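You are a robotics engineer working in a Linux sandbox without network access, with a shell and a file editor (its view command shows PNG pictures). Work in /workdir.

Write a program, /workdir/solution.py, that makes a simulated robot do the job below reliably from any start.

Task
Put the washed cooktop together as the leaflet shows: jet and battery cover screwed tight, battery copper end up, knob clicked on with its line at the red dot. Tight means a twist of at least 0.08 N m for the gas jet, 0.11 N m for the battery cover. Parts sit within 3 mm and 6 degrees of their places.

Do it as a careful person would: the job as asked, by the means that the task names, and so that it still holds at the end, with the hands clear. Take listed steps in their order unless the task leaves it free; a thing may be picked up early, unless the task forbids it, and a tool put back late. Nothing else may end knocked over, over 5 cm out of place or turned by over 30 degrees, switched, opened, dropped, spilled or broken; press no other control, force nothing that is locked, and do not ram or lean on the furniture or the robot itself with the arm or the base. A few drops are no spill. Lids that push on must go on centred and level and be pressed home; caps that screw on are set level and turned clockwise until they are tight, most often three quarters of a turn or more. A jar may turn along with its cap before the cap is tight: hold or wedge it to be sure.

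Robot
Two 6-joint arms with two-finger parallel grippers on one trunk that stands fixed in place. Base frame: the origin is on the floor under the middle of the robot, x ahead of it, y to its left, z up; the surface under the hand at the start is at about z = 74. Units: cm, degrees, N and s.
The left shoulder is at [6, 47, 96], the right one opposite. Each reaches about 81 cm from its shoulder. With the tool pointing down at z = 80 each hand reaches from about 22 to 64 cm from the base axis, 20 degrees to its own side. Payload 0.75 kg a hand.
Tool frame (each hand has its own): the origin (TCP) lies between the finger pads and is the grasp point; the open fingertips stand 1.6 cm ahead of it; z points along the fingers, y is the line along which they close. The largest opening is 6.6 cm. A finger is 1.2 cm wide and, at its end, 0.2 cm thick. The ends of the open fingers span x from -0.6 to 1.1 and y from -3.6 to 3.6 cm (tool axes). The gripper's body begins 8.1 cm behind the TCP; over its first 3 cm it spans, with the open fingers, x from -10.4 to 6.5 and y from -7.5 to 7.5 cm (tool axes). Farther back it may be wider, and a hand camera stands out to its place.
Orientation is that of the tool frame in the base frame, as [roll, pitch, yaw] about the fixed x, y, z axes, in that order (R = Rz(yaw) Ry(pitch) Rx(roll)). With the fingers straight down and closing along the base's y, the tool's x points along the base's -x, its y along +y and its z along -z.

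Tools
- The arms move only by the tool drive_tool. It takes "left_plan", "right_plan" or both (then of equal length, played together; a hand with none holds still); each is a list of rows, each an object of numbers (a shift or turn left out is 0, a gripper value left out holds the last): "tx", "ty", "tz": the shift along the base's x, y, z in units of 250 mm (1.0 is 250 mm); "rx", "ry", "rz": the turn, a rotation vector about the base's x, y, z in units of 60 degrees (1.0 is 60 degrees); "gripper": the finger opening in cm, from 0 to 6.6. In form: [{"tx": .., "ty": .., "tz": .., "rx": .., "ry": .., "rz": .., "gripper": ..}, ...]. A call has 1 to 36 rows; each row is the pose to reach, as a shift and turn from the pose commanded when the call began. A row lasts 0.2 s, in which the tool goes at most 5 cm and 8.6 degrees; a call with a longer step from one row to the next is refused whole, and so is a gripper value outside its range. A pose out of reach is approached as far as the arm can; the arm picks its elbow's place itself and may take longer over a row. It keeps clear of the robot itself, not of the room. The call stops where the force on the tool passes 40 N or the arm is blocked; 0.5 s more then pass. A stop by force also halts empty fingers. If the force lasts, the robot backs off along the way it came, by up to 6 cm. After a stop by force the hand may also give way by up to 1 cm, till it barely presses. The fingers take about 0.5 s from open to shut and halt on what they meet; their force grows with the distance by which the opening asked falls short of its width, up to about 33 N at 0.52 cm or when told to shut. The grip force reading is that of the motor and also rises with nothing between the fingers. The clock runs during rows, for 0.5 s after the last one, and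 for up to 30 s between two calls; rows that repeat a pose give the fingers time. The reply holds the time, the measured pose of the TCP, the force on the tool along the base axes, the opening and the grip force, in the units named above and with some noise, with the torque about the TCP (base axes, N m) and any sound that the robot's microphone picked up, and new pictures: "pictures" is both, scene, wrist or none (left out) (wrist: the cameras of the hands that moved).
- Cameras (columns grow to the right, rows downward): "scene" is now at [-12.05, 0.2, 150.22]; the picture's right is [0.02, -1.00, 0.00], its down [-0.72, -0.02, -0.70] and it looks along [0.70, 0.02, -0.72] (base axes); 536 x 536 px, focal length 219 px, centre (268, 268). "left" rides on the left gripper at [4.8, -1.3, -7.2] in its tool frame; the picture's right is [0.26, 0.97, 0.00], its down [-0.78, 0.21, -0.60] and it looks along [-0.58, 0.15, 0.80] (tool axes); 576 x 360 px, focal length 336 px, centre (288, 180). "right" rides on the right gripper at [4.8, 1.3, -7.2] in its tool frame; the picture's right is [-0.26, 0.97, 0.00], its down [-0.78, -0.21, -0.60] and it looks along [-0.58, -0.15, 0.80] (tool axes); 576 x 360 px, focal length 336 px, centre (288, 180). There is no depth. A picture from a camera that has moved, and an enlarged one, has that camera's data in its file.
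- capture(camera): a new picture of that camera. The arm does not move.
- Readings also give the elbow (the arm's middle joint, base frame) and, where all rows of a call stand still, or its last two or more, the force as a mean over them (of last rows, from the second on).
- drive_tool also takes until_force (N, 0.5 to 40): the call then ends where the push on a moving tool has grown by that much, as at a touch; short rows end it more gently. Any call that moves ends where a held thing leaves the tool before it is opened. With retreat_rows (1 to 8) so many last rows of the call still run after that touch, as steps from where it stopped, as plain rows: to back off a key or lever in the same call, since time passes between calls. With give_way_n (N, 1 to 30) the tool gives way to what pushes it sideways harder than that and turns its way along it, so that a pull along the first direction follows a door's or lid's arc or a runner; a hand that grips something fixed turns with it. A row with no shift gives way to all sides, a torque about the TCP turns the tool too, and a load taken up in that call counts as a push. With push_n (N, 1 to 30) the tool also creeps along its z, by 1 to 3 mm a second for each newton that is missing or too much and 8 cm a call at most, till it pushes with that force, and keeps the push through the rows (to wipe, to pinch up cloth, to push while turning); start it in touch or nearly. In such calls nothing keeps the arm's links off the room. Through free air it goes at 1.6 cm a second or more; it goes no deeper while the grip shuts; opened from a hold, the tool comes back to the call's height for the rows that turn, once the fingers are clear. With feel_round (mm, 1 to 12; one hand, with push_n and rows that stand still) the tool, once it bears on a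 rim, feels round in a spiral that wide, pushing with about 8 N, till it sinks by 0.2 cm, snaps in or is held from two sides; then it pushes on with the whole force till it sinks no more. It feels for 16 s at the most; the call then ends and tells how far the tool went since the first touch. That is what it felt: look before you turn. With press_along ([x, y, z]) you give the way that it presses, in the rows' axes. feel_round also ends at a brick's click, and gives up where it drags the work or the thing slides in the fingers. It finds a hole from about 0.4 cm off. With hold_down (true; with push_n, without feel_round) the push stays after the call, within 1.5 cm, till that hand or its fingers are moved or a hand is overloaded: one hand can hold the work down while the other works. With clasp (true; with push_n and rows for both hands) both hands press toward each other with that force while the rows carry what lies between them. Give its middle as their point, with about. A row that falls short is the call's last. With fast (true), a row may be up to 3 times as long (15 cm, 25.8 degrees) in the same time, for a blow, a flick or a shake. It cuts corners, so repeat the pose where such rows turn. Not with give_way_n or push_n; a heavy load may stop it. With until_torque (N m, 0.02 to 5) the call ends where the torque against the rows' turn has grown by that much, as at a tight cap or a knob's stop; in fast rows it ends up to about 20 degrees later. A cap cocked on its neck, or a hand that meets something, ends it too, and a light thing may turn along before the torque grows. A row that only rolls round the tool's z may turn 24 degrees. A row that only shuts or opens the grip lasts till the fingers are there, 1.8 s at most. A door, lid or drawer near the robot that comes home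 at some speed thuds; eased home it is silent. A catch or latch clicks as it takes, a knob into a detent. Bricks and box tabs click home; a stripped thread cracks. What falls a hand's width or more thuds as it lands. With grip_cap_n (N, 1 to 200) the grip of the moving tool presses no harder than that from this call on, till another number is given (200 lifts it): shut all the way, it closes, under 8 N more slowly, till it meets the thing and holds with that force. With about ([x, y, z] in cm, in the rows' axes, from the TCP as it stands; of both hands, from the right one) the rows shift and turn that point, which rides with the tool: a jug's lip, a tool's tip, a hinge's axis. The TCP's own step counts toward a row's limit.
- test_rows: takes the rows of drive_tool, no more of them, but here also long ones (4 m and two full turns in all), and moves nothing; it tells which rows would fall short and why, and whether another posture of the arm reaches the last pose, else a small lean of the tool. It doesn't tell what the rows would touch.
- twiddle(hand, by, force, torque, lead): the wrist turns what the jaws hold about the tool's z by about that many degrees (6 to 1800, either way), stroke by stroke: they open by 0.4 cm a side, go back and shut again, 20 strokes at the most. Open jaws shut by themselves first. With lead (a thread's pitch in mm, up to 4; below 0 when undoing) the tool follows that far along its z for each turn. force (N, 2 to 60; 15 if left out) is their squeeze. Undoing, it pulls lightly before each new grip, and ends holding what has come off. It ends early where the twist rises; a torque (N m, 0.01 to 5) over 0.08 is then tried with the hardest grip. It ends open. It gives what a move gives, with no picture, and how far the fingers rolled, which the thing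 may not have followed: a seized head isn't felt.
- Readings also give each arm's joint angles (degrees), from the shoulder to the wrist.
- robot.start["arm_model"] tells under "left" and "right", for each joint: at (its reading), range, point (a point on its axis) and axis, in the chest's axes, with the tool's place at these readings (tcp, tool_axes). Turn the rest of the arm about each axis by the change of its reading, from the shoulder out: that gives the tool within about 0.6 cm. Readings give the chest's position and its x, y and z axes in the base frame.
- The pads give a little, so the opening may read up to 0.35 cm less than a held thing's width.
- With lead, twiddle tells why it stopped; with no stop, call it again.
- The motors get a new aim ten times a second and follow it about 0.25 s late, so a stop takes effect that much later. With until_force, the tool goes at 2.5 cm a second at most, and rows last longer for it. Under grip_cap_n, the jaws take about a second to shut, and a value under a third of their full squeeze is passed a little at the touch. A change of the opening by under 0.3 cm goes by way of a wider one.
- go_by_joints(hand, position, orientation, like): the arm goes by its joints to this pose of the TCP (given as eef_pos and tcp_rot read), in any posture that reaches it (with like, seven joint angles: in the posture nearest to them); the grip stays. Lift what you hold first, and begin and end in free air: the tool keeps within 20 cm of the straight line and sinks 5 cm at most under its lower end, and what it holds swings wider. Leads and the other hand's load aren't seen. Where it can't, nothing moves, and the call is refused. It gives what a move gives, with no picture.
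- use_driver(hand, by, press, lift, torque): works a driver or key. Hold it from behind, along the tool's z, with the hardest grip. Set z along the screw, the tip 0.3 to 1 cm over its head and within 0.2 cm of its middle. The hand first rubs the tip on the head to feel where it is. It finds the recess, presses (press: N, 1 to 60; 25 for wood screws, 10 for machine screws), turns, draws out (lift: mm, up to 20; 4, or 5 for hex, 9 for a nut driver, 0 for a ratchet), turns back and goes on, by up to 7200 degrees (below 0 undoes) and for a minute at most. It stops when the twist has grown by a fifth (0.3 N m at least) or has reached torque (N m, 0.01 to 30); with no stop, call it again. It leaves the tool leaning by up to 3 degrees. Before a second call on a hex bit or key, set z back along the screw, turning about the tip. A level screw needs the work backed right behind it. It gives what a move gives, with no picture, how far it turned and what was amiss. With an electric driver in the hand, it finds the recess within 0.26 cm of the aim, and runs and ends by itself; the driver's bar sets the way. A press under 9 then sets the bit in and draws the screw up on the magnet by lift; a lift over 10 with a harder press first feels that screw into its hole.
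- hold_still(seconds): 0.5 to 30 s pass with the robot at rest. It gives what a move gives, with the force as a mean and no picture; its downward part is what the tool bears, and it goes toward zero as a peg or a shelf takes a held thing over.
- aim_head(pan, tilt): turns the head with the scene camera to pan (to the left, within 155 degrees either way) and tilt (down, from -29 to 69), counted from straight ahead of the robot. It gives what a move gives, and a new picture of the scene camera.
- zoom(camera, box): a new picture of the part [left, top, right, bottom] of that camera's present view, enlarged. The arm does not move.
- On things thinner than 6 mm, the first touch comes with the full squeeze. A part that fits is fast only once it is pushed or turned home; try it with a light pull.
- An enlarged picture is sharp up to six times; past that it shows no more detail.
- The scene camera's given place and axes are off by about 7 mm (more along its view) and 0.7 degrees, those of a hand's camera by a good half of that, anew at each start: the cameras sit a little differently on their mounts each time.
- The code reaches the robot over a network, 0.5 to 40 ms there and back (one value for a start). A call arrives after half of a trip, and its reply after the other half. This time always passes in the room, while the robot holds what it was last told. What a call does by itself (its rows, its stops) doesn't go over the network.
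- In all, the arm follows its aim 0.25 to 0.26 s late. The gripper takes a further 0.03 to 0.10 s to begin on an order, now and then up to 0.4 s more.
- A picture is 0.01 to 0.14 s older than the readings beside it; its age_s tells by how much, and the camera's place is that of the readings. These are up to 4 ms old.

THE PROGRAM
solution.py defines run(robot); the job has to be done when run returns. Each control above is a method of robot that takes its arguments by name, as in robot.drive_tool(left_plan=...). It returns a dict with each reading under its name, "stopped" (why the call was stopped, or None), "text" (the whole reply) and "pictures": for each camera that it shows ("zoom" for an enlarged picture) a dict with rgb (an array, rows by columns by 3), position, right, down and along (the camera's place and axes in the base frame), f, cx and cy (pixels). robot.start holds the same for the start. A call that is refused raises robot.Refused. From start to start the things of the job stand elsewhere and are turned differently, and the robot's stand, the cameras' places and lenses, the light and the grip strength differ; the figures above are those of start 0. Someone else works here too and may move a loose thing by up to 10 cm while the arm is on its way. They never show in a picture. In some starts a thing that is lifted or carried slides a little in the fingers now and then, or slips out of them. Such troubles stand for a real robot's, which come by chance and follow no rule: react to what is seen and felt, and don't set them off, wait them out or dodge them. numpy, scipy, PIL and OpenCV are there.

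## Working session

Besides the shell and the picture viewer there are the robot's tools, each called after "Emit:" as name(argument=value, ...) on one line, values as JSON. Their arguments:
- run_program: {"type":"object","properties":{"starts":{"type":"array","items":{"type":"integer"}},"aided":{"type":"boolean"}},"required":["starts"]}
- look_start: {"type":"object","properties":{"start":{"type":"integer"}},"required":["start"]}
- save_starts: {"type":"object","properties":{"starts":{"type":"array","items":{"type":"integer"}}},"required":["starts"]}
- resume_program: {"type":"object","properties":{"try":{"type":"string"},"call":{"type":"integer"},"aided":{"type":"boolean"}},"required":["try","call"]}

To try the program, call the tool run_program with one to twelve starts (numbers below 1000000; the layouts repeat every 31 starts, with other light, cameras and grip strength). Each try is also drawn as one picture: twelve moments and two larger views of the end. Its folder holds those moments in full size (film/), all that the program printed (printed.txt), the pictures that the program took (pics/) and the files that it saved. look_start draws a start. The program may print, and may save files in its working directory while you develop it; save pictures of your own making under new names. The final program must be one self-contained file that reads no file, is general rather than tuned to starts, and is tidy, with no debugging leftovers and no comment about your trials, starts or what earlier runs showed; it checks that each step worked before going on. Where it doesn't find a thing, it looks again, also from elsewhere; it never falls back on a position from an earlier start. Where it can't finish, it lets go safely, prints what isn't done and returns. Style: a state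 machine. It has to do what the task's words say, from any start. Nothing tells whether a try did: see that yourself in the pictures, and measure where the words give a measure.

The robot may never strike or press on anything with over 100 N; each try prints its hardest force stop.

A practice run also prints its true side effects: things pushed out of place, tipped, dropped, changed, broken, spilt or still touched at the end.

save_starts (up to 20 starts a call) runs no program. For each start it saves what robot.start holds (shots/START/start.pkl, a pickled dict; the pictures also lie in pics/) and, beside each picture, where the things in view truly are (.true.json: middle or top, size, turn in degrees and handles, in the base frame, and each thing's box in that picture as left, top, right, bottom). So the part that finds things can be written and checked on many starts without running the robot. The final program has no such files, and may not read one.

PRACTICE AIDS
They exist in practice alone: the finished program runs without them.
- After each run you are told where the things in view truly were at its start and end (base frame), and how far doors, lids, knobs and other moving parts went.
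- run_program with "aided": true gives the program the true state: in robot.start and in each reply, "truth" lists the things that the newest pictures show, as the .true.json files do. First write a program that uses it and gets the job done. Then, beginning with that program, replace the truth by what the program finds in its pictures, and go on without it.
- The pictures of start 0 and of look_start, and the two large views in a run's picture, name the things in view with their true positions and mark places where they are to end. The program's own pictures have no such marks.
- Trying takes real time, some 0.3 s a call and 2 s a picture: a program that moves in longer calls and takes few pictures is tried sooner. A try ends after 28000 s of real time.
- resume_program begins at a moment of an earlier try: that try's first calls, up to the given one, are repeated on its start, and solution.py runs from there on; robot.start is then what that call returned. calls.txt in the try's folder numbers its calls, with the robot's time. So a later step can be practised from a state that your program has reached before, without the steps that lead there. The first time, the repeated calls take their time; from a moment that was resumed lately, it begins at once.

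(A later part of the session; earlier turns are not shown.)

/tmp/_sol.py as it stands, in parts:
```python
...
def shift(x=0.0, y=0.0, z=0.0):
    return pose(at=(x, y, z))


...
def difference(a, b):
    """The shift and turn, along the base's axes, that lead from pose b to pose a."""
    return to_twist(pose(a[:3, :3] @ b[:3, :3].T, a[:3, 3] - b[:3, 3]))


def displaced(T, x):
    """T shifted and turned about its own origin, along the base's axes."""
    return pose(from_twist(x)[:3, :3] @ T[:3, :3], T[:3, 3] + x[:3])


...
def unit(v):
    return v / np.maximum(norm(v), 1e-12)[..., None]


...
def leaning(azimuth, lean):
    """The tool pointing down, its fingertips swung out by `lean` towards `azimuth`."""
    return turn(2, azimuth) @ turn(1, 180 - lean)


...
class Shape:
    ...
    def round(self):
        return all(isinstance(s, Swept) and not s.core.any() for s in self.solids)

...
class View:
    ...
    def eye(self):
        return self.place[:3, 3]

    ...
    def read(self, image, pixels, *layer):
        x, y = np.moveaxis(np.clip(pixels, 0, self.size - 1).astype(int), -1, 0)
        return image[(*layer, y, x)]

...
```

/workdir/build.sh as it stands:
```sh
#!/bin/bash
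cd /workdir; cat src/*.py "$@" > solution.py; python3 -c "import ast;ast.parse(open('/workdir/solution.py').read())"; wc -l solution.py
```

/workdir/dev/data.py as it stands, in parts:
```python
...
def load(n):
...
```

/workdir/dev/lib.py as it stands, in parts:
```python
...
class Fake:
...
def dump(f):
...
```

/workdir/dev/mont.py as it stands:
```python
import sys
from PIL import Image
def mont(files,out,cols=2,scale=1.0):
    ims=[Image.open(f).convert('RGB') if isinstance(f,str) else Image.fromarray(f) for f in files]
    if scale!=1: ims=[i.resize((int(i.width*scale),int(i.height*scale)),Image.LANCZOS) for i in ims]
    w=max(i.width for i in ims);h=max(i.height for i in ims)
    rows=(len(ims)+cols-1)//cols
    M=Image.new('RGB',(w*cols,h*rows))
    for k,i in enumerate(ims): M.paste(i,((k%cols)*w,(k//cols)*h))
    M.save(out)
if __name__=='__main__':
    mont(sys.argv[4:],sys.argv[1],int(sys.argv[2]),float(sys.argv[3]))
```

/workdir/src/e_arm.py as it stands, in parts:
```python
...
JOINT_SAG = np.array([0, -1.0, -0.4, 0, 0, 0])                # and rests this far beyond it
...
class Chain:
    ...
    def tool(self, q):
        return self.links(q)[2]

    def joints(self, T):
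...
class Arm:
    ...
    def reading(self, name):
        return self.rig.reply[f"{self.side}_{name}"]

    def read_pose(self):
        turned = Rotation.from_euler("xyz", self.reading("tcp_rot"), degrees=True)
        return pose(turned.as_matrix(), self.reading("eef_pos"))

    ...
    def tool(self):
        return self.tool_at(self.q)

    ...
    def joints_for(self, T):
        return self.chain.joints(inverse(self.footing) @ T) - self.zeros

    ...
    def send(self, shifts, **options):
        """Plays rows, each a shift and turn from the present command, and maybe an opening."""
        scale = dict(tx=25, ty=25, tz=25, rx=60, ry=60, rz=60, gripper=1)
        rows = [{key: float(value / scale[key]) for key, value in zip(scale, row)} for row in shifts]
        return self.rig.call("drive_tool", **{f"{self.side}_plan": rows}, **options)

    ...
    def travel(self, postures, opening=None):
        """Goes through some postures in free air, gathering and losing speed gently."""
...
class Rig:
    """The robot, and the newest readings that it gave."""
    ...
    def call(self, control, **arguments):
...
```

View /tmp/m.jpg

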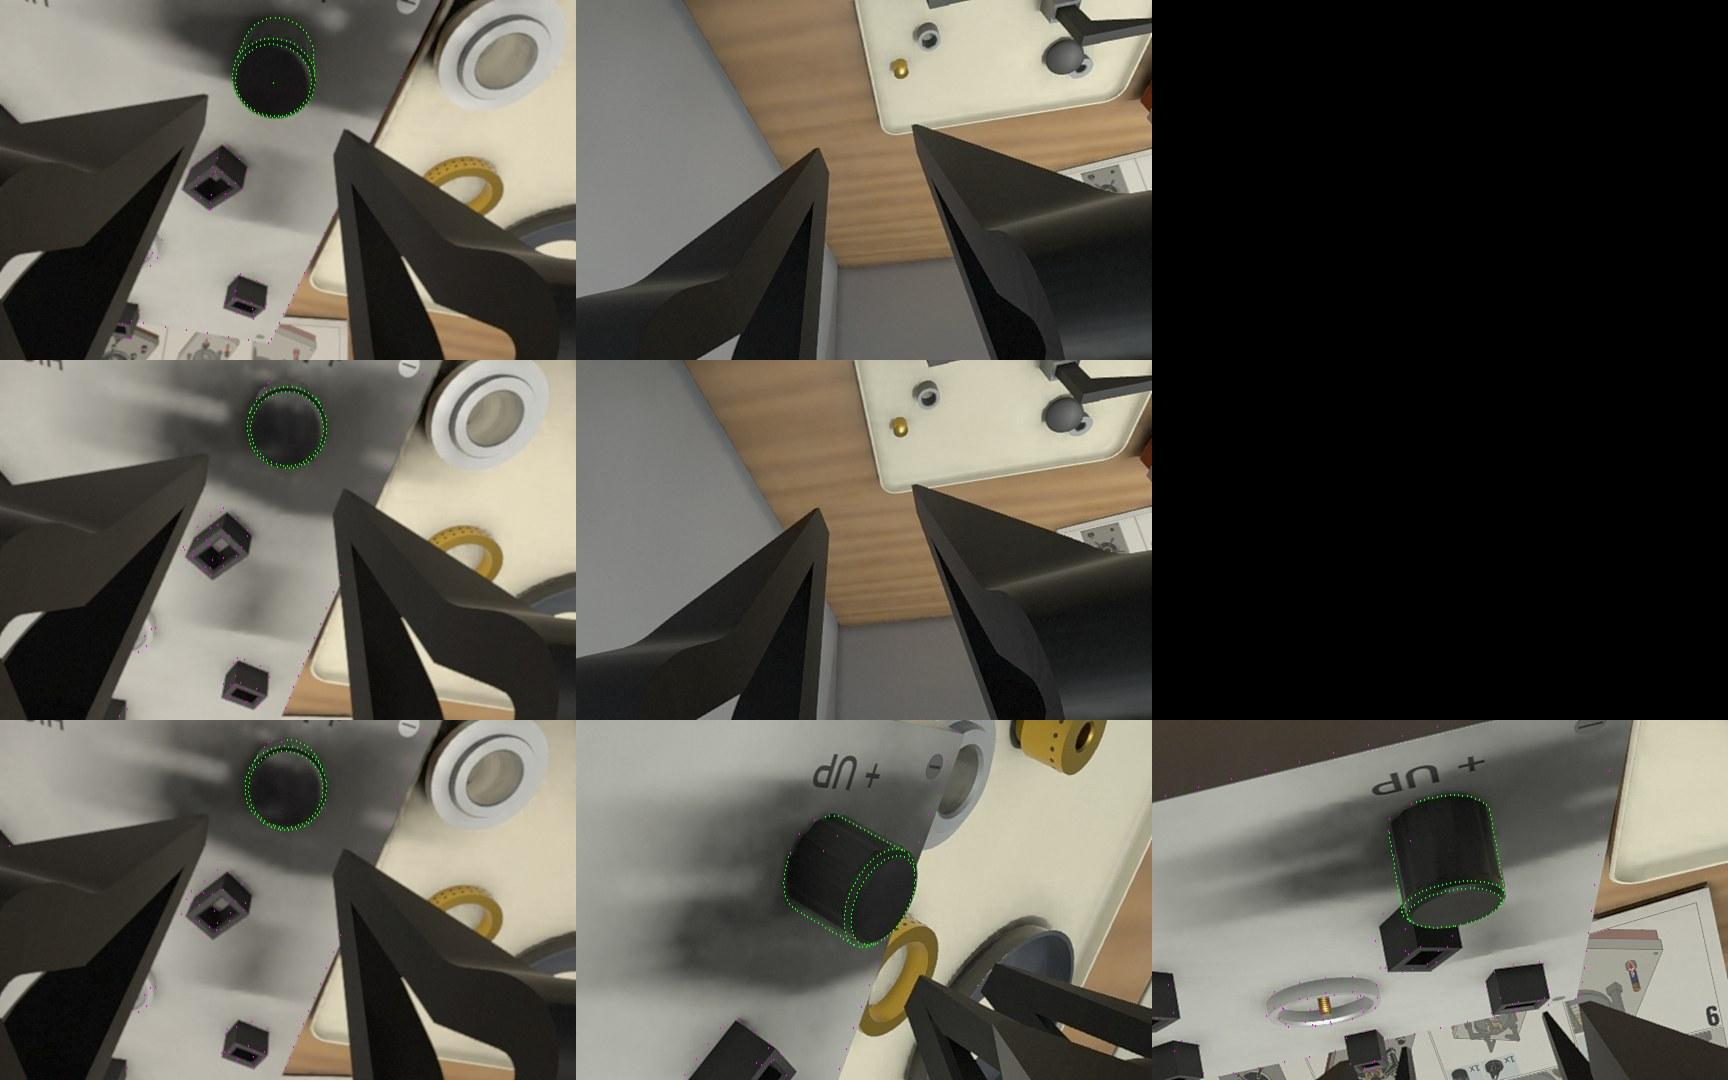

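```bash
cd /workdir && cat > /tmp/s1.py <<'E'
exec(open('/workdir/dev/lib.py').read())
st=int(sys.argv[1]); side=sys.argv[2]; lo,hi=int(sys.argv[3]),int(sys.argv[4])
R=pickle.load(open(f'/workdir/runs/019_start{st}/raw.pkl','rb'))
rig=Rig(Fake(st)); a=getattr(rig,side); q0=R[0][0 if side=='left' else 1]
C=a.chain.tool(q0); last=q0; lc=q0; n=0
for s,rows,q,F,T,t,tag in R[1:]:
    if s!=side: continue
    C=displaced(C,rows[-1][:6]); qc=a.chain.joints(C); n+=1
    if lo<=n<hi: print('%3d %-6s'%(n,tag),'dc',' '.join('%6.2f'%x for x in qc-lc),' dq',' '.join('%6.2f'%x for x in q-last),' c-q',' '.join('%5.2f'%x for x in qc-q))
    last=q; lc=qc
print(n)
E
python3 /tmp/s1.py 0 right 1 50
```

```text
  1        dc -13.73 -14.46   9.62  -0.91  -6.54 -13.58  dq -13.68 -14.21   9.32  -0.70  -6.30 -13.68  c-q -0.05 -0.25  0.30 -0.22 -0.24  0.11
  2 travel dc  43.83  67.14 -58.03   5.87 -27.15 -13.29  dq  43.69  66.70 -56.18   6.13 -27.82 -13.45  c-q  0.10  0.19 -1.56 -0.47  0.42  0.27
  3 settle dc   0.93  -3.03   5.68  -1.48  -6.86   2.17  dq   0.75  -0.96   4.14  -1.33  -6.32   1.90  c-q  0.28 -1.89 -0.02 -0.62 -0.12  0.54
  4 settle dc   0.02  -0.03   0.06   0.48   0.90  -0.40  dq  -0.01  -0.13   0.25   0.60   0.25  -0.71  c-q  0.30 -1.79 -0.21 -0.74  0.53  0.85
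  5 settle dc   0.01  -0.01   0.05  -0.56   0.11   0.70  dq  -0.03  -0.13   0.42  -0.24  -0.02   0.56  c-q  0.34 -1.66 -0.58 -1.05  0.66  0.99
  6 settle dc   0.04  -0.04  -0.00  -0.07  -0.59   0.00  dq   0.00  -0.01  -0.02  -0.00   0.03   0.00  c-q  0.38 -1.69 -0.57 -1.12  0.04  0.99
  7 settle dc   0.04  -0.02   0.01  -0.06  -0.25  -0.01  dq   0.13  -0.12   0.12  -0.58  -0.46   0.36  c-q  0.30 -1.59 -0.68 -0.60  0.25  0.62
  8 lower  dc  -0.03   1.72   0.66   0.31  -0.36  -0.24  dq   0.04   0.11   0.52   0.10  -0.72   0.19  c-q  0.22  0.02 -0.53 -0.39  0.61  0.19
  9 lower  dc  -0.06   0.21   0.21   0.26  -0.41  -0.41  dq  -0.01   0.22  -0.00   0.31  -0.09  -0.76  c-q  0.17  0.02 -0.33 -0.44  0.29  0.54
 10 lower  dc  -0.08   0.00   0.01   0.12  -0.04   0.51  dq  -0.01  -0.02   0.09   0.52  -0.01   0.03  c-q  0.11  0.04 -0.40 -0.84  0.26  1.02
 11 lower  dc  -0.06   0.01   0.02  -0.57  -0.12   0.04  dq   0.02   0.01   0.12  -0.65  -0.30   0.58  c-q  0.02  0.04 -0.50 -0.76  0.43  0.49
 12 lower  dc  -0.06   0.21   0.21   0.48  -0.40  -0.34  dq  -0.04   0.38  -0.08   0.06   0.01  -0.18  c-q  0.00 -0.13 -0.22 -0.35  0.03  0.33
 13 lower  dc  -0.03   0.21   0.23   0.12  -0.46  -0.23  dq   0.04   0.04   0.32  -0.10  -0.57   0.09  c-q -0.07  0.03 -0.30 -0.12  0.13  0.01
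 14 lower  dc  -0.06   0.20   0.21   0.23  -0.38  -0.33  dq  -0.04   0.13   0.20   0.14  -0.32  -0.24  c-q -0.08  0.10 -0.29 -0.04  0.08 -0.07
 15 lower  dc  -0.03   0.21   0.21   0.15  -0.40  -0.19  dq  -0.18   0.42   0.42   0.67  -0.77  -0.71  c-q  0.07 -0.11 -0.49 -0.56  0.45  0.46
 16 lower  dc   0.38   0.10   0.10  -0.54  -0.22   0.78  dq   0.01  -0.00   0.12   0.00  -0.12   0.17  c-q  0.44 -0.01 -0.51 -1.11  0.35  1.07
 17 travel dc  -1.72  -4.31  -3.99   1.74   9.08  -3.14  dq  -1.32  -4.29  -3.49   1.19   9.44  -2.49  c-q  0.04 -0.03 -1.01 -0.56 -0.01  0.42
 18 settle dc  -0.16   0.64   1.82   0.09  -2.51  -0.43  dq  -0.29   0.75   0.86   0.42  -2.27  -0.84  c-q  0.17 -0.13 -0.05 -0.89 -0.25  0.83
 19 settle dc  -0.04  -2.12   3.02   0.87  -3.18  -2.45  dq   0.01  -0.46   3.14   0.57  -3.56  -2.08  c-q  0.12 -1.79 -0.18 -0.59  0.12  0.47
 20 settle dc  -0.04  -0.07  -0.50   0.31   0.58  -0.37  dq  -0.01   0.03  -0.13   0.03   0.21  -0.10  c-q  0.09 -1.89 -0.55 -0.31  0.49  0.20
 21 lower  dc  -0.01   1.95   0.62   0.18  -0.58  -0.21  dq  -0.02   0.06   0.33   0.38  -0.23  -0.41  c-q  0.10 -0.01 -0.26 -0.51  0.13  0.40
 22 lower  dc   0.01   0.22   0.20  -0.06  -0.43   0.03  dq   0.00   0.31   0.04   0.12  -0.33  -0.20  c-q  0.11 -0.10 -0.10 -0.69  0.03  0.63
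 23 lower  dc   0.01   0.19   0.20  -0.25  -0.29   0.21  dq  -0.04   0.15   0.24   0.12  -0.47  -0.16  c-q  0.16 -0.05 -0.13 -1.07  0.21  1.01
 24 lower  dc   0.03   0.18   0.19  -0.15  -0.22   0.18  dq   0.05   0.19   0.38  -0.68  -0.30   0.66  c-q  0.14 -0.06 -0.33 -0.54  0.29  0.52
 25 lower  dc   0.00   0.23   0.23   0.68  -0.53  -0.67  dq  -0.03   0.16   0.37   0.90  -0.58  -0.91  c-q  0.18  0.01 -0.46 -0.75  0.34  0.77
 26 lower  dc   0.03   0.22   0.21  -0.52  -0.51   0.53  dq   0.06   0.27  -0.10  -0.23  -0.22   0.29  c-q  0.15 -0.04 -0.15 -1.04  0.06  1.00
 27 lower  dc  -0.02   0.18   0.20  -0.01  -0.30  -0.03  dq  -0.06   0.04   0.42   0.04  -0.47   0.14  c-q  0.19  0.09 -0.37 -1.09  0.23  0.84
 28 travel dc  -0.58   0.69  -7.07  -0.68   6.48   2.07  dq  -0.29   0.62  -6.18  -1.45   6.52   2.47  c-q -0.10  0.16 -1.27 -0.32  0.18  0.44
 29 settle dc  -0.20   0.88   1.45   0.47  -2.08  -0.37  dq  -0.29   1.09   0.27   0.40  -1.71  -0.20  c-q -0.01 -0.04 -0.09 -0.25 -0.19  0.26
 30 settle dc   0.03  -1.89   2.36  -0.56  -2.75  -0.03  dq  -0.18  -0.34   2.92   0.30  -3.39  -0.76  c-q  0.20 -1.60 -0.65 -1.11  0.46  0.99
 31 settle dc   0.14  -0.16  -0.13  -0.25   0.11   0.42  dq  -0.01  -0.04  -0.00  -0.22   0.01   0.25  c-q  0.35 -1.72 -0.77 -1.14  0.56  1.16
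 32 settle dc   0.16  -0.07  -0.10  -0.12   0.07   0.27  dq  -0.01  -0.01  -0.08  -0.08   0.28   0.22  c-q  0.52 -1.78 -0.80 -1.19  0.35  1.21
 33 settle dc   0.17  -0.05  -0.08  -0.09  -0.25   0.14  dq   0.36  -0.06   0.04  -0.66  -0.19   0.63  c-q  0.33 -1.76 -0.93 -0.62  0.29  0.72
 34 lower  dc  -0.07   1.94   0.68   0.31  -0.55  -0.28  dq   0.02   0.00   0.16   0.46  -0.40  -0.24  c-q  0.24  0.18 -0.41 -0.77  0.14  0.69
 35 lower  dc  -0.09   0.18   0.13   0.00  -0.25  -0.13  dq   0.02   0.13   0.23   0.03  -0.36  -0.03  c-q  0.12  0.23 -0.50 -0.79  0.25  0.58
 36 lower  dc  -0.13   0.02  -0.03   0.22   0.04  -0.20  dq  -0.08   0.11  -0.06   0.10   0.08  -0.23  c-q  0.08  0.14 -0.47 -0.68  0.21  0.62
 37 lower  dc  -0.07   0.01  -0.02   0.01   0.01  -0.04  dq  -0.11  -0.01   0.19   0.03  -0.18  -0.04  c-q  0.11  0.16 -0.69 -0.70  0.41  0.62
 38 lower  dc   0.03   0.23   0.43  -0.35  -0.63   0.03  dq  -0.06   0.13   0.36   0.04  -0.70  -0.29  c-q  0.21  0.26 -0.62 -1.10  0.47  0.94
 39 lower  dc   0.36   0.23   0.33  -0.06  -0.58   0.33  dq   0.19   0.32   0.36  -0.39  -0.65   0.41  c-q  0.38  0.17 -0.65 -0.76  0.54  0.86
 40 lower  dc  -0.10   0.24   0.37   0.37  -0.69  -0.27  dq   0.03   0.21   0.32   0.05  -0.54  -0.05  c-q  0.24  0.20 -0.60 -0.44  0.39  0.64
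 41 lower  dc  -0.08   0.24   0.32   0.30  -0.58  -0.24  dq  -0.02   0.31   0.17   0.08  -0.48  -0.11  c-q  0.18  0.13 -0.44 -0.21  0.29  0.51
 42 travel dc   0.57  -4.27  -4.03  -0.52   8.80   1.08  dq   0.62  -4.49  -2.89  -0.20   8.36   1.07  c-q  0.13  0.34 -1.59 -0.54  0.73  0.51
 43 settle dc  -0.37   0.95   1.17   0.20  -1.76  -0.40  dq  -0.23   1.20   0.01   0.12  -1.10  -0.38  c-q -0.01  0.10 -0.43 -0.46  0.07  0.50
 44 settle dc  -0.81   0.45   1.04   1.97  -1.95  -1.13  dq  -0.93   0.52   0.80   1.97  -1.72  -1.27  c-q  0.12  0.03 -0.19 -0.45 -0.16  0.63
 45 settle dc   0.16   0.00   0.02  -0.01   0.05   0.37  dq   0.02  -0.02   0.41  -0.03  -0.61   0.34  c-q  0.25  0.05 -0.58 -0.43  0.50  0.67
 46 settle dc   0.04  -0.00  -0.36   0.22   0.47  -0.41  dq  -0.01   0.06  -0.05   0.15   0.23  -0.37  c-q  0.30 -0.01 -0.89 -0.36  0.74  0.62
 47 settle dc   0.02  -0.00  -0.32   0.17   0.44  -0.16  dq   0.05  -0.02   0.08   0.07   0.26   0.08  c-q  0.27  0.02 -1.29 -0.26  0.92  0.38
 48 settle dc  -0.03   0.00  -0.35   0.14   0.19  -0.19  dq  -0.01   0.03  -0.44   0.01   0.42   0.11  c-q  0.25 -0.01 -1.20 -0.13  0.69  0.08
 49 lower  dc   0.12   0.33   0.64  -0.59  -0.66   0.03  dq   0.04   0.16  -0.04  -0.07  -0.33  -0.45  c-q  0.34  0.16 -0.52 -0.66  0.36  0.56
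109
```

```bash
cd /workdir && cat > exp/x3.py <<'E'
import pickle
def run(robot):
    rig=Rig(robot); a=rig.right; first=abs(rig.left.q[0]-64.8)<1
    for b in rig.arms: b.travel([b.parked])
    T=shift(47,-2,92)@leaning(55,30) if first else shift(32,5,92)@leaning(61,6)
    a.travel([a.joints_for(shift(z=4)@T),a.joints_for(T)]); qc=a.q+a.lag+JOINT_SAG; R=[]
    for wig in (0,1.5):
        for j,s in enumerate((.05,.25,.12,.15,.1)):
            for k in range(24):
                new=qc+np.eye(6)[j]*s*(1 if k<12 else -1); C=a.chain.tool(qc); w=np.eye(6)[5]*wig
                a.send([difference(a.chain.tool(x),C) for x in ([new+w,new-w,new,new] if wig else [new,new])]); qc=new
                R.append((wig,j,qc,a.q,a.reading('joint angles')))
    pickle.dump(R,open('raw.pkl','wb'))
E
./build.sh exp/x3.py
```

```text
2042 solution.py
```

Emit:
run_program(starts=[0,7], aided=true)

```text
start 0: the program ran to its end; ended at 288 s after 243 calls; force stops 0; side effects: none; picture: runs/020_start0/film.png
truly, at the start (base frame, cm): single-burner cooktop middle [43.1, -1.6, 78.3], turned -91.0 degrees; drip guard middle [45.6, 34.5, 75.2], turned -90.0 degrees; burner cup middle [30.0, 16.5, 76.3], turned 104.0 degrees; flame ring middle [40.2, 21.4, 75.1], turned 156.0 degrees; burner crown middle [27.9, 26.6, 75.9], turned -22.0 degrees; burner cap middle [47.6, -25.3, 75.4], turned -48.0 degrees; pan support finger middle [29.1, -25.1, 78.6], turned -90.0 degrees; pan support finger middle [35.1, -25.2, 78.6], turned -90.0 degrees; pan support finger middle [41.1, -25.2, 78.6], turned -90.0 degrees; pan support finger middle [29.1, -38.1, 78.6], turned -90.0 degrees; pan support finger middle [35.1, -38.1, 78.6], turned -90.0 degrees; igniter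 battery middle [39.6, -44.3, 76.9], turned -166.0 degrees; gas jet middle [45.4, -43.9, 75.4], turned 144.0 degrees; battery cover middle [48.9, 48.2, 75.3], turned -178.0 degrees; gas knob middle [48.3, -33.1, 75.8], turned -31.0 degrees; cream parts tray middle [39.6, -32.0, 75.7], turned -90.0 degrees
truly, at the end (base frame, cm): single-burner cooktop middle [43.1, -1.6, 78.3], turned -91.0 degrees; drip guard middle [45.6, 34.5, 75.2], turned -90.0 degrees; burner cup middle [30.0, 16.5, 76.3], turned 104.0 degrees; flame ring middle [40.2, 21.4, 75.1], turned 156.0 degrees; burner crown middle [27.9, 26.6, 75.9], turned -22.0 degrees; pan support finger middle [29.1, -25.1, 78.6], turned -90.0 degrees; pan support finger middle [35.1, -25.2, 78.6], turned -90.0 degrees; pan support finger middle [41.1, -25.2, 78.6], turned -90.0 degrees; pan support finger middle [29.1, -38.1, 78.6], turned -90.0 degrees; battery cover middle [48.9, 48.2, 75.3], turned -178.0 degrees; cream parts tray middle [39.6, 29.0, 74.8], turned -90.0 degrees; cream parts tray middle [39.6, -32.0, 75.7], turned -90.0 degrees; cooktop leaflet middle [75.8, 2.0, 87.3], turned -79.0 degrees

start 7: the program ran to its end; ended at 281 s after 243 calls; force stops 0; side effects: none; picture: runs/020_start7/film.png
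truly, at the start (base frame, cm): single-burner cooktop middle [50.1, -1.2, 78.3], turned -90.0 degrees; drip guard middle [55.6, 34.5, 75.2], turned -90.0 degrees; burner cup middle [49.4, 21.9, 76.3], turned -120.0 degrees; flame ring middle [58.2, 21.6, 75.1], turned 14.0 degrees; burner crown middle [43.8, 34.3, 75.9], turned 44.0 degrees; burner cap middle [69.6, -45.6, 74.9], turned 40.0 degrees; pan support finger middle [39.1, -25.1, 78.6], turned -90.0 degrees; pan support finger middle [45.1, -25.1, 78.6], turned -90.0 degrees; pan support finger middle [51.1, -25.1, 78.6], turned -90.0 degrees; pan support finger middle [39.1, -38.1, 78.6], turned -90.0 degrees; pan support finger middle [45.1, -38.1, 78.6], turned -90.0 degrees; igniter battery middle [50.8, -37.2, 76.9], turned -147.0 degrees; gas jet middle [56.1, -45.0, 75.4], turned 41.0 degrees; battery cover middle [35.6, 26.1, 75.7], turned -20.0 degrees; gas knob middle [56.6, -32.5, 75.8], turned 109.0 degrees; cream parts tray middle [49.6, -32.0, 75.7], turned -90.0 degrees
truly, at the end (base frame, cm): single-burner cooktop middle [50.1, -1.2, 78.3], turned -90.0 degrees; drip guard middle [55.6, 34.5, 75.2], turned -90.0 degrees; burner cup middle [49.4, 21.9, 76.3], turned -120.0 degrees; flame ring middle [58.2, 21.6, 75.1], turned 14.0 degrees; burner crown middle [43.8, 34.3, 75.9], turned 44.0 degrees; burner cap middle [69.6, -45.6, 74.9], turned 40.0 degrees; pan support finger middle [39.1, -25.1, 78.6], turned -90.0 degrees; battery cover middle [35.6, 26.1, 75.7], turned -20.0 degrees; cream parts tray middle [49.6, 29.0, 74.8], turned -90.0 degrees; cream parts tray middle [49.6, -32.0, 75.7], turned -90.0 degrees
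```

```bash
cd /workdir && cat > /tmp/s2.py <<'E'
import pickle,numpy as np
np.set_printoptions(precision=2,suppress=True,linewidth=250)
for st in (0,7):
    R=pickle.load(open(f'/workdir/runs/020_start{st}/raw.pkl','rb'))
    for k in range(10):
        B=R[24*k:24*k+24]; j=B[0][1]; e=np.array([b[2]-b[3] for b in B])
        print(st,'wig',B[0][0],'j',j,(e[:,j]*100).round().astype(int),'others sd',(e.std(0)*100).round().astype(int))
E
python3 /tmp/s2.py
```

```text
0 wig 0 j 0 [14 20 27 28 33 22 27 31 19 24 29 33 28 23 18 14  9  4  0  6  1 -3 -4 -9] others sd [13  7 11  3  7  8]
0 wig 0 j 1 [-152 -124  -95  -75  -48  -79  -49  -64  -41  -63  -71  -76 -132 -157 -193 -215 -235 -252 -264 -285 -277 -294 -277 -292] others sd [ 4 91 30  7 27  8]
0 wig 0 j 2 [ -40  -21 -106  -93  -63  -37  -71  -90  -93 -125 -104  -62   -8  -11  -10  -38  -38  -33    3  -27  -28  -41  -42  -29] others sd [ 2 21 35  2 40  4]
0 wig 0 j 3 [ 20  36  51  25  40  55  41  56  31  47  22  37  22   7  -7  27  12  -3 -18  26  12  -3  22   7] others sd [ 1 11 17 20 17  5]
0 wig 0 j 4 [ 40  45  76  79  85  93 104  89  56  56  84  53  41  12 -14 -20  55  48  31  35  10 -20  19   4] others sd [ 1  7 35  6 36  2]
0 wig 1.5 j 0 [16 24 28 29 34 31 34 32 28 32 28 27 19 15 10  6 -1  1  1 10  6  4 13  8] others sd [12  6 15  6 14 13]
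0 wig 1.5 j 1 [-126  -94  -91  -78  -74  -87 -109  -75 -101  -79  -87 -107 -131 -158 -169 -188 -222 -247 -244 -223 -232 -246 -223 -224] others sd [ 3 65 32  7 29 14]
0 wig 1.5 j 2 [-104  -80  -76 -101  -16  -18    4  -21  -23  -26  -57  -52  -71  -63  -70  -65  -48  -75  -69  -58  -57  -80 -112  -72] others sd [ 1 11 29 10 20 15]
0 wig 1.5 j 3 [27 36 29 36 28 35 20 14 30 34 27 13 28 33 31 26 19 36 19 26 29 12 10 14] others sd [ 1 12 28  8 21 15]
0 wig 1.5 j 4 [ 66  15  14  33  40  48  33  37  11 -18  81  79  14  19   6  48  77  38  20  53  58  82  87  62] others sd [ 1  7 27  8 28 13]
7 wig 0 j 0 [ 17  21  26  19  15  17  12  17  20  24  18  24  18  13  11   5   0  -5 -10  -2  -1   3  -2  -6] others sd [11 14 40  1 21 12]
7 wig 0 j 1 [-140  -99  -84  -54  -48  -32   -7   23   -6  -12    8  -20  -70  -96 -110 -134 -166 -184 -214 -232 -252 -259 -233 -254] others sd [ 7 91 66  9 43  5]
7 wig 0 j 2 [-114 -188 -176 -153 -124 -143 -180 -178 -163 -118  -97 -141 -151 -155  -30  -59  -58 -149 -159 -166 -108  -58  -86  -76] others sd [ 2 15 45  3 36  3]
7 wig 0 j 3 [ 23  38  53  19  33  48  23  38  44  18  33  48  33  18   3 -12  13  -2 -18   8  -7 -22   4 -11] others sd [ 6 12 35 22 20  4]
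7 wig 0 j 4 [ 83 113  14  26  62 101  72  78  84  92  99  76  64  47  30  30  43  33  70  56  51  40  27  51] others sd [ 3  7 36  8 27  2]
7 wig 1.5 j 0 [14 19 16 15 22 23 23 29  9 12 13 21 15  8  3  7  0 -3  1  3 -1 11  8  6] others sd [ 9  6 33  7 25 15]
7 wig 1.5 j 1 [ -67  -66  -68  -72  -69  -72  -56  -29  -23  -29  -45  -41  -89 -109 -139 -159 -179 -164 -167 -178 -197 -223 -205 -221] others sd [ 3 66 48  5 32 11]
7 wig 1.5 j 2 [-111 -137 -131 -192 -103  -83    0  -26  -25 -172 -106  -88 -110 -109 -164 -139 -158 -169 -195 -191 -110 -199 -197  -76] others sd [ 3 16 56  6 38 15]
7 wig 1.5 j 3 [ 32   5  12   5  11   7  12   7  21   6  23  16  11   7  12   9  -7  -3   4  -3 -18  -2   2  -3] others sd [ 3 12 32 10 25  9]
7 wig 1.5 j 4 [113  63  22  29  29  90  88  98  90  52  12  -2  74  49  73  70  79  53 126  67  66  49  77  59] others sd [ 3  6 44 10 30 16]
```

```bash
cd /workdir && cat > /tmp/s2.py <<'E'
exec(open('/workdir/dev/lib.py').read())
for st,ks in ((7,(0,3,5)),(0,(0,3))):
    R=pickle.load(open(f'/workdir/runs/020_start{st}/raw.pkl','rb')); a=Rig(Fake(st)).right
    for k in ks:
        B=R[24*k:24*k+24]; j=B[0][1]; e=np.array([b[2]-b[3] for b in B]); print(st,'wig',B[0][0],'j',j,'q',B[0][3],B[0][4])
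        for i in (1,2,4): print('  q%d'%i,' '.join('%4d'%x for x in (e[:,i]*100).round()))
        d=np.array([difference(a.chain.tool(b[3]),a.chain.tool(b[2])) for b in B]); r=unit(a.chain.tool(B[0][2])[:2,3]-a.chain.shoulder[:2])
        print('  r ',' '.join('%4d'%x for x in (d[:,:2]@r*100).round())); print('  z ',' '.join('%4d'%x for x in (d[:,2]*100).round()))
E
python3 /tmp/s2.py; grep -n "" runs/020_start7/calls.txt | sed -n '5,8p' | cut -c1-400
```

```text
7 wig 0 j 0 q [63.3  49.49 39.57 -0.05 86.24  1.79] [63.3, 49.5, 0.0, 39.5, 0.0, 86.2, 1.8]
  q1 -207 -192 -192 -201 -196 -186 -193 -183 -180 -173 -178 -179 -178 -178 -171 -174 -174 -163 -160 -159 -171 -152 -157 -161
  q2  -19  -91  -89  -71  -73 -124 -111 -123 -110  -96  -82  -89  -90  -88 -185 -188 -184 -149 -144  -93  -67  -98  -85  -70
  q4  -27   20   19    9    6   38   32   43   27   26   18   16   15   13   63   70   66   50   52   29   15   38   29   18
  r   -27  -35  -35  -32  -34  -39  -38  -37  -38  -33  -31  -34  -35  -35  -50  -50  -50  -42  -39  -30  -26  -28  -27  -26
  z  -223 -246 -245 -244 -240 -258 -258 -254 -244 -229 -227 -232 -231 -230 -275 -280 -278 -248 -242 -213 -211 -209 -207 -203
7 wig 0 j 3 q [63.27 49.01 40.02  0.03 85.87  1.96] [63.3, 49.0, 0.0, 40.1, 0.0, 85.8, 2.0]
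  q1 -159 -155 -143 -152 -145 -143 -149 -147 -132 -134 -131 -130 -126 -126 -126 -123 -127 -127 -123 -112 -126 -126 -122 -126
  q2  -64  -71 -127 -127 -156 -157 -140 -139 -165 -170 -183 -185 -191 -189 -187 -192 -182 -180 -186 -209 -160 -159 -161 -151
  q4   11   24   68   69   80   80   60   57   78   67   88   87   90   88   86   87   80   78   81  101   77   75   82   75
  r   -26  -24  -27  -27  -32  -33  -34  -35  -35  -41  -38  -39  -39  -39  -39  -40  -40  -40  -41  -41  -34  -34  -32  -31
  z  -198 -197 -215 -224 -232 -231 -228 -226 -225 -230 -234 -233 -233 -232 -231 -229 -228 -227 -227 -228 -216 -215 -212 -210
7 wig 1.5 j 0 q [63.32 48.47 41.1  -0.14 85.34  1.63] [63.3, 48.5, 0.0, 41.0, -0.1, 85.4, 1.6]
  q1 -105  -91 -100 -108  -97  -93  -95  -92  -99  -94  -95  -97 -103  -96  -88  -94  -87  -94  -93  -91  -92  -81  -95  -92
  q2 -171 -256 -182 -139 -144 -180 -168 -186 -180 -189 -155 -143 -114 -200 -205 -182 -197 -180 -171 -167 -159 -193 -105 -103
  q4   64  135   69   54   68  100   71   86   76   91   68   58   44  104  111   94  111   81   71   65   68  102   28   33
  r   -40  -44  -42  -33  -29  -30  -36  -37  -38  -36  -33  -32  -27  -36  -34  -33  -31  -36  -37  -37  -34  -33  -30  -27
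  z  -201 -232 -201 -186 -177 -192 -189 -195 -199 -199 -182 -177 -167 -206 -201 -195 -195 -194 -188 -184 -180 -187 -155 -151
0 wig 0 j 0 q [63.44 48.84 40.32  0.   85.84  2.23] [63.4, 48.8, 0.0, 40.4, 0.1, 85.8, 2.2]
  q1 -198 -195 -198 -187 -187 -190 -190 -189 -177 -177 -177 -175 -179 -179 -179 -186 -186 -186 -174 -178 -178 -176 -187 -183
  q2  -16  -22  -15  -34  -34  -32  -30  -33  -51  -49  -47  -48  -39  -39  -37  -27  -25  -25  -45  -33  -31  -34  -12  -18
  q4  -18  -15  -20   -2   -2   -1   -3   -1    5    3    1    1   -4   -4   -6  -10  -12  -12    7   -2   -4   -2  -14  -11
  r   -22  -23  -22  -22  -22  -21  -21  -21  -24  -24  -24  -25  -24  -24  -24  -22  -22  -22  -22  -21  -21  -21  -19  -20
  z  -212 -212 -211 -210 -210 -212 -211 -211 -209 -208 -207 -206 -205 -205 -204 -205 -204 -204 -203 -200 -199 -199 -198 -198
0 wig 0 j 3 q [63.38 48.84 40.73  0.11 85.42  2.16] [63.4, 48.9, 0.0, 40.5, 0.1, 85.6, 2.2]
  q1 -199 -203 -203 -209 -196 -192 -196 -199 -200 -190 -193 -179 -180 -180 -185 -188 -178 -178 -185 -180 -170 -172 -176 -176
  q2  -57  -62  -60  -34  -56  -60  -49  -38  -48  -75  -73  -94  -91  -89  -81  -71  -86  -82  -71  -76  -93  -88  -78  -76
  q4   24   12   10  -17    1    2   -5  -12    1   28   20   38   34   32   30   20   35   32   28   25   42   39   32   30
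  r   -22  -28  -28  -29  -29  -30  -29  -28  -27  -26  -28  -28  -28  -28  -27  -27  -26  -26  -24  -26  -26  -25  -25  -25
  z  -234 -241 -240 -233 -231 -230 -227 -225 -231 -235 -236 -235 -232 -231 -232 -230 -228 -226 -227 -225 -224 -223 -222 -221
5:5 15.0 s drive_tool
6:6 15.9 s drive_tool
7:7 16.8 s drive_tool
8:8 17.8 s drive_tool
```

```bash
cd /workdir && cat > exp/x3.py <<'E'
def run(robot):
    rig=Rig(robot); a=rig.right; F=open('trace.txt','w')
    for b in rig.arms: b.travel([b.parked])
    T=shift(32,5,92)@leaning(61,6)
    a.travel([a.joints_for(shift(z=4)@T),a.joints_for(T)]); T0=a.tool; q0=a.q
    def series(name,f,n=16):
        Q=[];Z=[]
        for k in range(n): f(k); Q.append(a.q-q0); Z.append(difference(a.tool,T0))
        Q=np.array(Q);Z=np.array(Z); print(name,file=F)
        for nm,v in (('q1',Q[:,1]),('q2',Q[:,2]),('q4',Q[:,4]),('z',Z[:,2]),('y',Z[:,1])): print('  %-2s'%nm,' '.join('%4d'%x for x in (v*100).round()),file=F,flush=True)
    series('hold',lambda k:rig.call('hold_still',seconds=.5))
    series('zero',lambda k:a.send([np.zeros(6)]*2))
    series('roll',lambda k:a.send([np.r_[0,0,0,a.read_pose()[:3,2]*(1 if k%2 else -1)]]*2))
    series('hold',lambda k:rig.call('hold_still',seconds=.5))
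    series('x',lambda k:a.send([np.r_[.05,0,0,0,0,0]]*2))
    series('x slow',lambda k:a.send([np.r_[.01*i,0,0,0,0,0] for i in (1,2,3,4,5,5)]))
    series('down',lambda k:a.send([np.r_[0,0,-.2,0,0,0]]*2),24)
    series('hold',lambda k:rig.call('hold_still',seconds=.5))
    print(rig.reply['text'],file=F,flush=True)
E
./build.sh exp/x3.py
```

```text
2048 solution.py
```

Emit:
run_program(starts=[7], aided=true)

```text
start 7: the program ran to its end; ended at 155 s after 139 calls; force stops 0; side effects: none; picture: runs/021_start7/film.png
truly, at the start (base frame, cm): single-burner cooktop middle [50.1, -1.2, 78.3], turned -90.0 degrees; drip guard middle [55.6, 34.5, 75.2], turned -90.0 degrees; burner cup middle [49.4, 21.9, 76.3], turned -120.0 degrees; flame ring middle [58.2, 21.6, 75.1], turned 14.0 degrees; burner crown middle [43.8, 34.3, 75.9], turned 44.0 degrees; burner cap middle [69.6, -45.6, 74.9], turned 40.0 degrees; pan support finger middle [39.1, -25.1, 78.6], turned -90.0 degrees; pan support finger middle [45.1, -25.1, 78.6], turned -90.0 degrees; pan support finger middle [51.1, -25.1, 78.6], turned -90.0 degrees; pan support finger middle [39.1, -38.1, 78.6], turned -90.0 degrees; pan support finger middle [45.1, -38.1, 78.6], turned -90.0 degrees; igniter battery middle [50.8, -37.2, 76.9], turned -147.0 degrees; gas jet middle [56.1, -45.0, 75.4], turned 41.0 degrees; battery cover middle [35.6, 26.1, 75.7], turned -20.0 degrees; gas knob middle [56.6, -32.5, 75.8], turned 109.0 degrees; cream parts tray middle [49.6, -32.0, 75.7], turned -90.0 degrees
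truly, at the end (base frame, cm): single-burner cooktop middle [50.1, -1.2, 78.3], turned -90.0 degrees; drip guard middle [55.6, 34.5, 75.2], turned -90.0 degrees; burner cup middle [49.4, 21.9, 76.3], turned -120.0 degrees; flame ring middle [58.2, 21.6, 75.1], turned 14.0 degrees; burner crown middle [43.8, 34.3, 75.9], turned 44.0 degrees; burner cap middle [69.6, -45.6, 74.9], turned 40.0 degrees; pan support finger middle [39.1, -25.1, 78.6], turned -90.0 degrees; battery cover middle [35.6, 26.1, 75.7], turned -20.0 degrees; cream parts tray middle [49.6, 29.0, 74.8], turned -90.0 degrees; cream parts tray middle [49.6, -32.0, 75.7], turned -90.0 degrees
```

```bash
cd /workdir && cat runs/021_start7/trace.txt
```

```text
hold
  q1   -3   -3   -5   -5   -5   -9   -9   -9   -8  -10   -8  -22  -22  -22  -22  -20
  q2    5    5    8    6    6   10   10    8    6   10   -2   23   20   20   18   13
  q4   -1   -1   -3   -1   -1   -2   -2    0    2    0   10  -11   -9   -9   -7   -3
  z     1    1    1    2    2    3    3    4    5    5    9   10   11   11   12   13
  y    -1   -1   -2   -2   -2   -3   -3   -3   -3   -4   -3   -3   -3   -3   -3   -3
zero
  q1  -20  -20  -16  -16  -16  -20  -17  -31  -31  -31  -32  -32  -32  -31  -31  -30
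  q2   11   11    6    4    4    9    3   27   27   25   26   26   24   19   19   17
  q4   -1   -1    0    2    2    1    5  -16  -16  -14  -13  -13  -11   -8   -8   -6
  z    14   14   13   14   14   15   16   17   17   18   19   19   20   21   21   22
  y    -3   -3   -3   -3   -3   -4   -4   -4   -4   -4   -4   -4   -4   -4   -4   -4
roll
  q1  -36  -38  -39  -32  -41  -38  -41  -38  -34  -38  -39  -51  -39  -39  -52  -53
  q2  154  106   71   66   81   70   70  113   71  171  173   99   98  128  168  163
  q4 -107  -88  -42  -64  -70  -52  -49  -95  -47 -124 -104  -49  -70  -99  -85  -80
  z   -45  -17    2   -2   -1    1    4  -21   -3  -53  -53   -2  -13  -28  -37  -34
  y   -13   -4   -7    0   -2   -5   -5   -4   -7  -14  -19  -13   -7   -6  -21  -21
hold
  q1  -54  -64  -64  -51  -51  -64  -70  -70  -67  -68  -68  -65  -60  -58  -71  -68
  q2  160  173  170  134  131  152  159  155  145  146  142  132  120  113  136  126
  q4  -76  -90  -86  -64  -60  -79  -79  -75  -68  -78  -74  -67  -61  -55  -76  -69
  z   -31  -28  -26  -21  -19  -17  -14  -12  -10   -9   -7   -5   -4   -2   -1    1
  y   -22  -21  -21  -18  -18  -18  -20  -20  -19  -16  -16  -15  -14  -14  -14  -13
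x
  q1  -62  -74  -74  -68  -66  -70  -85  -62  -62  -46  -34   -2    0    4   23   31
  q2   63   92   90   78   69   27   14  -57  -57  -68  -94 -139 -143 -159 -214 -225
  q4  -32  -58  -56  -50  -42  -28  -29   18   18    4   28   41   42   65  101  104
  z    29   26   27   28   31   57   80   94   94   85   86   78   78   82   92   90
  y    -6   -6   -6   -5   -5   -1    4    1    1    7    4   10   10    5    8    7
x slow
  q1   35   41   51   46   70   66   66   65   82   84  127  178  175  169  164  172
  q2 -230 -235 -250 -231 -277 -259 -257 -255 -298 -302 -405 -486 -477 -419 -469 -477
  q4  105   94  108   95  116  103  101  100  116  118  178  208  202  180  205  205
  z    89   86   83   78   78   73   72   72   78   78   89   81   79   54   86   82
  y     4    5    4    2    3   -3   -3   -7   -1   -1    6   11    9   -2    3    0
down
  q1  184  191  173  179  191  176  177  177  189  187  199  198  185  187  186  181  189  197  192  196  201  199  188  186
  q2 -475 -460 -316 -323 -330 -216 -202 -199 -179 -161  -45    0   65  106  175  184  251  246  277  333  343  409  433  443
  q4  191  170   73   64   49  -29  -56  -58 -100 -136 -214 -258 -319 -353 -401 -416 -480 -493 -529 -570 -593 -648 -681 -709
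  z    69   55   -4   -6  -14  -59  -68  -69  -91  -98 -172 -195 -215 -239 -275 -275 -318 -323 -334 -368 -377 -410 -411 -414
  y     4    5   -5   -1    6   -2    1    1    7   14    1    0    0   -4  -11   -9  -13   -8   -7  -13  -10  -16  -13   -7
hold
  q1  184  193  193  189  194  194  192  188  185  186  183  183  181  192  199  199
  q2  450  435  436  447  439  440  448  473  480  481  488  489  496  473  463  463
  q4 -714 -698 -700 -706 -703 -705 -709 -721 -725 -727 -731 -733 -737 -716 -712 -712
  z  -415 -417 -418 -419 -420 -421 -422 -432 -433 -434 -435 -436 -437 -437 -438 -438
  y    -8   -9   -9  -10   -9   -9  -10  -14  -15  -15  -16  -16  -17  -17  -15  -15
time: 154.6
left_eef_pos: [29.89, 46.02, 104.48]
left_tcp_rot: [179.8, 11.2, 179.8]
left_force: [-0.6, -0.3, 1.6]
left_mean force: [0.09, -0.21, 0.27]
left_ft_torque: [0.01, -0.01, 0.04]
left_grip_width: 6.61
left_finger_force: 0.0
left_joint angles: [3.0, -30.2, 0.0, 121.8, -0.8, 77.3, 2.9]
left_elbow: [-3.91, 47.48, 124.89]
right_eef_pos: [33.67, 5.01, 87.26]
right_tcp_rot: [179.9, 5.4, -118.7]
right_force: [2.3, 5.2, 0.4]
right_mean force: [2.95, 5.75, 1.09]
right_ft_torque: [-0.16, 0.05, -0.03]
right_grip_width: 6.61
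right_finger_force: 0.0
right_joint angles: [61.9, 51.4, 0.0, 44.2, 0.1, 79.0, 0.5]
right_elbow: [18.8, -23.01, 110.1]
chest position: [-0.03, 0.02, 95.98]
chest axes: [[1.0, 0.0, 0.0], [0.0, 1.0, 0.0], [0.0, 0.0, 1.0]]
head pan, tilt: [4.0, 52.3]
```

```bash
cd /workdir && sed -n '/INSERT knob/,/CHECK knob/p' runs/017_start4/trace.txt | cut -c1-150 | head -30; sed -n '/INSERT battery cover/,/CHECK/p' runs/017_start4/trace.txt | cut -c1-150 | grep -v "snap\|reg" | head -60; grep -h "ALIGN" runs/01[3-8]*/trace.txt | cut -c8- | sort | uniq | head -40
```

```text
 769.6 INSERT knob
 770.5    push [ 0.07  0.01  0.01 -1.01  0.28 -0.2 ] h 1.8 F [1.6 1.6 4.9] 
 771.5    push [-0.11  0.09 -0.02 -0.52  0.53  0.37] h 1.48 F [ 1.  -0.8  5.2] 
 772.4    push [ 0.05  0.07  0.14 -0.49  0.12 -0.13] h 1.31 F [3.5 5.3 0.7] 
 773.4    push [-0.03 -0.02 -0.24 -0.49  0.23 -0.01] h 0.77 F [ 0.  -0.8  3.2] 
 774.3    push [ 0.04  0.04 -0.05 -0.49  0.13 -0.11] h 0.42 F [0.2 0.5 4.2] 
 775.2    push [ 0.03  0.03  0.11 -0.38  0.04 -0.11] h 0.23 F [2.2 1.2 6. ] 
 776.2   SOUND heard: snap
 776.2    push [ 0.04 -0.    0.04 -0.48  0.03 -0.1 ] h 0.11 F [ 1.2 -0.1  9.3] 
 776.2 CLICK knob
 777.1    push [0.05 0.02 0.38 0.32 0.21 0.25] h 0.1 F [ 0.8  0.3 17.3] 
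 778.0    push [ 0.09  0.01  0.35  0.15 -0.21  0.06] h 0.05 F [-2.5 -4.3 19.7] 
 779.0    push [ 0.13  0.01  0.29  0.26 -0.4   0.06] h -0.07 F [-1.  -2.8 24.7] 
 779.9    push [ 0.15  0.02  0.38  0.47 -0.59 -0.05] h -0.09 F [-2.9 -5.4 29.8] 
 780.9    push [ 0.16  0.02  0.4   0.69 -0.78 -0.16] h -0.09 F [-4.9 -8.  37.1] 
 781.8   STOP stopped in row 2 (right hand): the force on the tool passed its limit at 48 N (the readings are from after the stop); the commanded pose
 781.8 TROUBLE the right arm was stopped: stopped in row 2 (right hand): the force on the tool passed its limit at 48 N (the readings are from after t
 781.8 RECOVER knob
 781.8 CARRY knob
 790.1   SOUND heard: pop
 791.5 ALIGN knob right pinch0 lean4 az179 cost0.0
 802.2   reg 1.0 [ 0.02  0.01 -0.01]
 802.2   reg 0.81 [-0.02 -0.01 -0.01]
 802.2   reg 0.85 [-0.02 -0.02 -0.01]
 802.2   snap o023_align_knob.jpg score 0.49 moved [-0.01  0.04  0.14 -0.38  0.07  0.98] at [31.16 -8.78 84.85] tilt 0.81
 802.2   snap o024_align_knob.jpg score 0.48 moved [-1.22  0.   -0.55 -1.94 48.03  0.59] at [31.16 -8.79 84.85] tilt 0.82
 802.2   misplacement [0.19 2.64 1.09]
 806.9   settle right [ 0.02  0.04 -0.07 -0.18  0.12  0.11] dt 4.7
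 806.9 INSERT knob
 807.8    push [ 0.    0.05  0.19 -0.08  0.13 -0.19] h 1.87 F [1.6 1.8 3.6] 
ALIGN battery cover left str120 pinch0 lean0 az-171 cost0.7
ALIGN battery cover left str120 pinch0 lean0 az-70 cost0.7
ALIGN battery cover left str120 pinch0 lean0 az113 cost0.7
ALIGN battery cover left str120 pinch0 lean0 az129 cost0.7
ALIGN battery cover left str120 pinch0 lean0 az29 cost0.7
ALIGN battery cover left str120 pinch0 lean2 az-134 cost0.7
ALIGN battery cover left str120 pinch0 lean3 az-4 cost0.7
ALIGN battery right pinch0 lean23 az61 cost0.1
ALIGN battery right pinch0 lean6 az61 cost0.0
ALIGN battery right str0 pinch0 lean12 az60 cost0.0
ALIGN battery right str0 pinch0 lean18 az60 cost0.0
ALIGN battery right str0 pinch0 lean19 az60 cost0.2
ALIGN battery right str0 pinch0 lean23 az61 cost0.1
ALIGN burner cap right pinch0 lean12 az81 cost0.4
ALIGN burner crown left pinch0 lean17 az-48 cost0.1
ALIGN burner cup left pinch0 lean17 az-48 cost0.0
ALIGN drip guard left pinch0 lean13 az-8 cost0.0
ALIGN flame ring left pinch0 lean17 az-48 cost0.0
ALIGN gas jet right pinch0 lean41 az21 cost2.5
ALIGN gas jet right pinch0 lean41 az81 cost1.7
ALIGN gas jet right str70 pinch0 lean30 az80 cost1.4
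ALIGN knob right pinch0 lean1 az-173 cost0.0
ALIGN knob right pinch0 lean2 az-176 cost0.0
ALIGN knob right pinch0 lean2 az168 cost0.0
ALIGN knob right pinch0 lean2 az176 cost0.0
ALIGN knob right pinch0 lean3 az178 cost0.0
ALIGN knob right pinch0 lean4 az172 cost0.0
ALIGN knob right pinch0 lean4 az179 cost0.0
ALIGN knob right pinch0 lean6 az-178 cost0.0
ALIGN knob right str0 pinch0 lean6 az-179 cost0.1
ALIGN knob right str0 pinch0 lean6 az-179 cost0.3
ALIGN knob right str0 pinch2 lean47 az1 cost1.2
```

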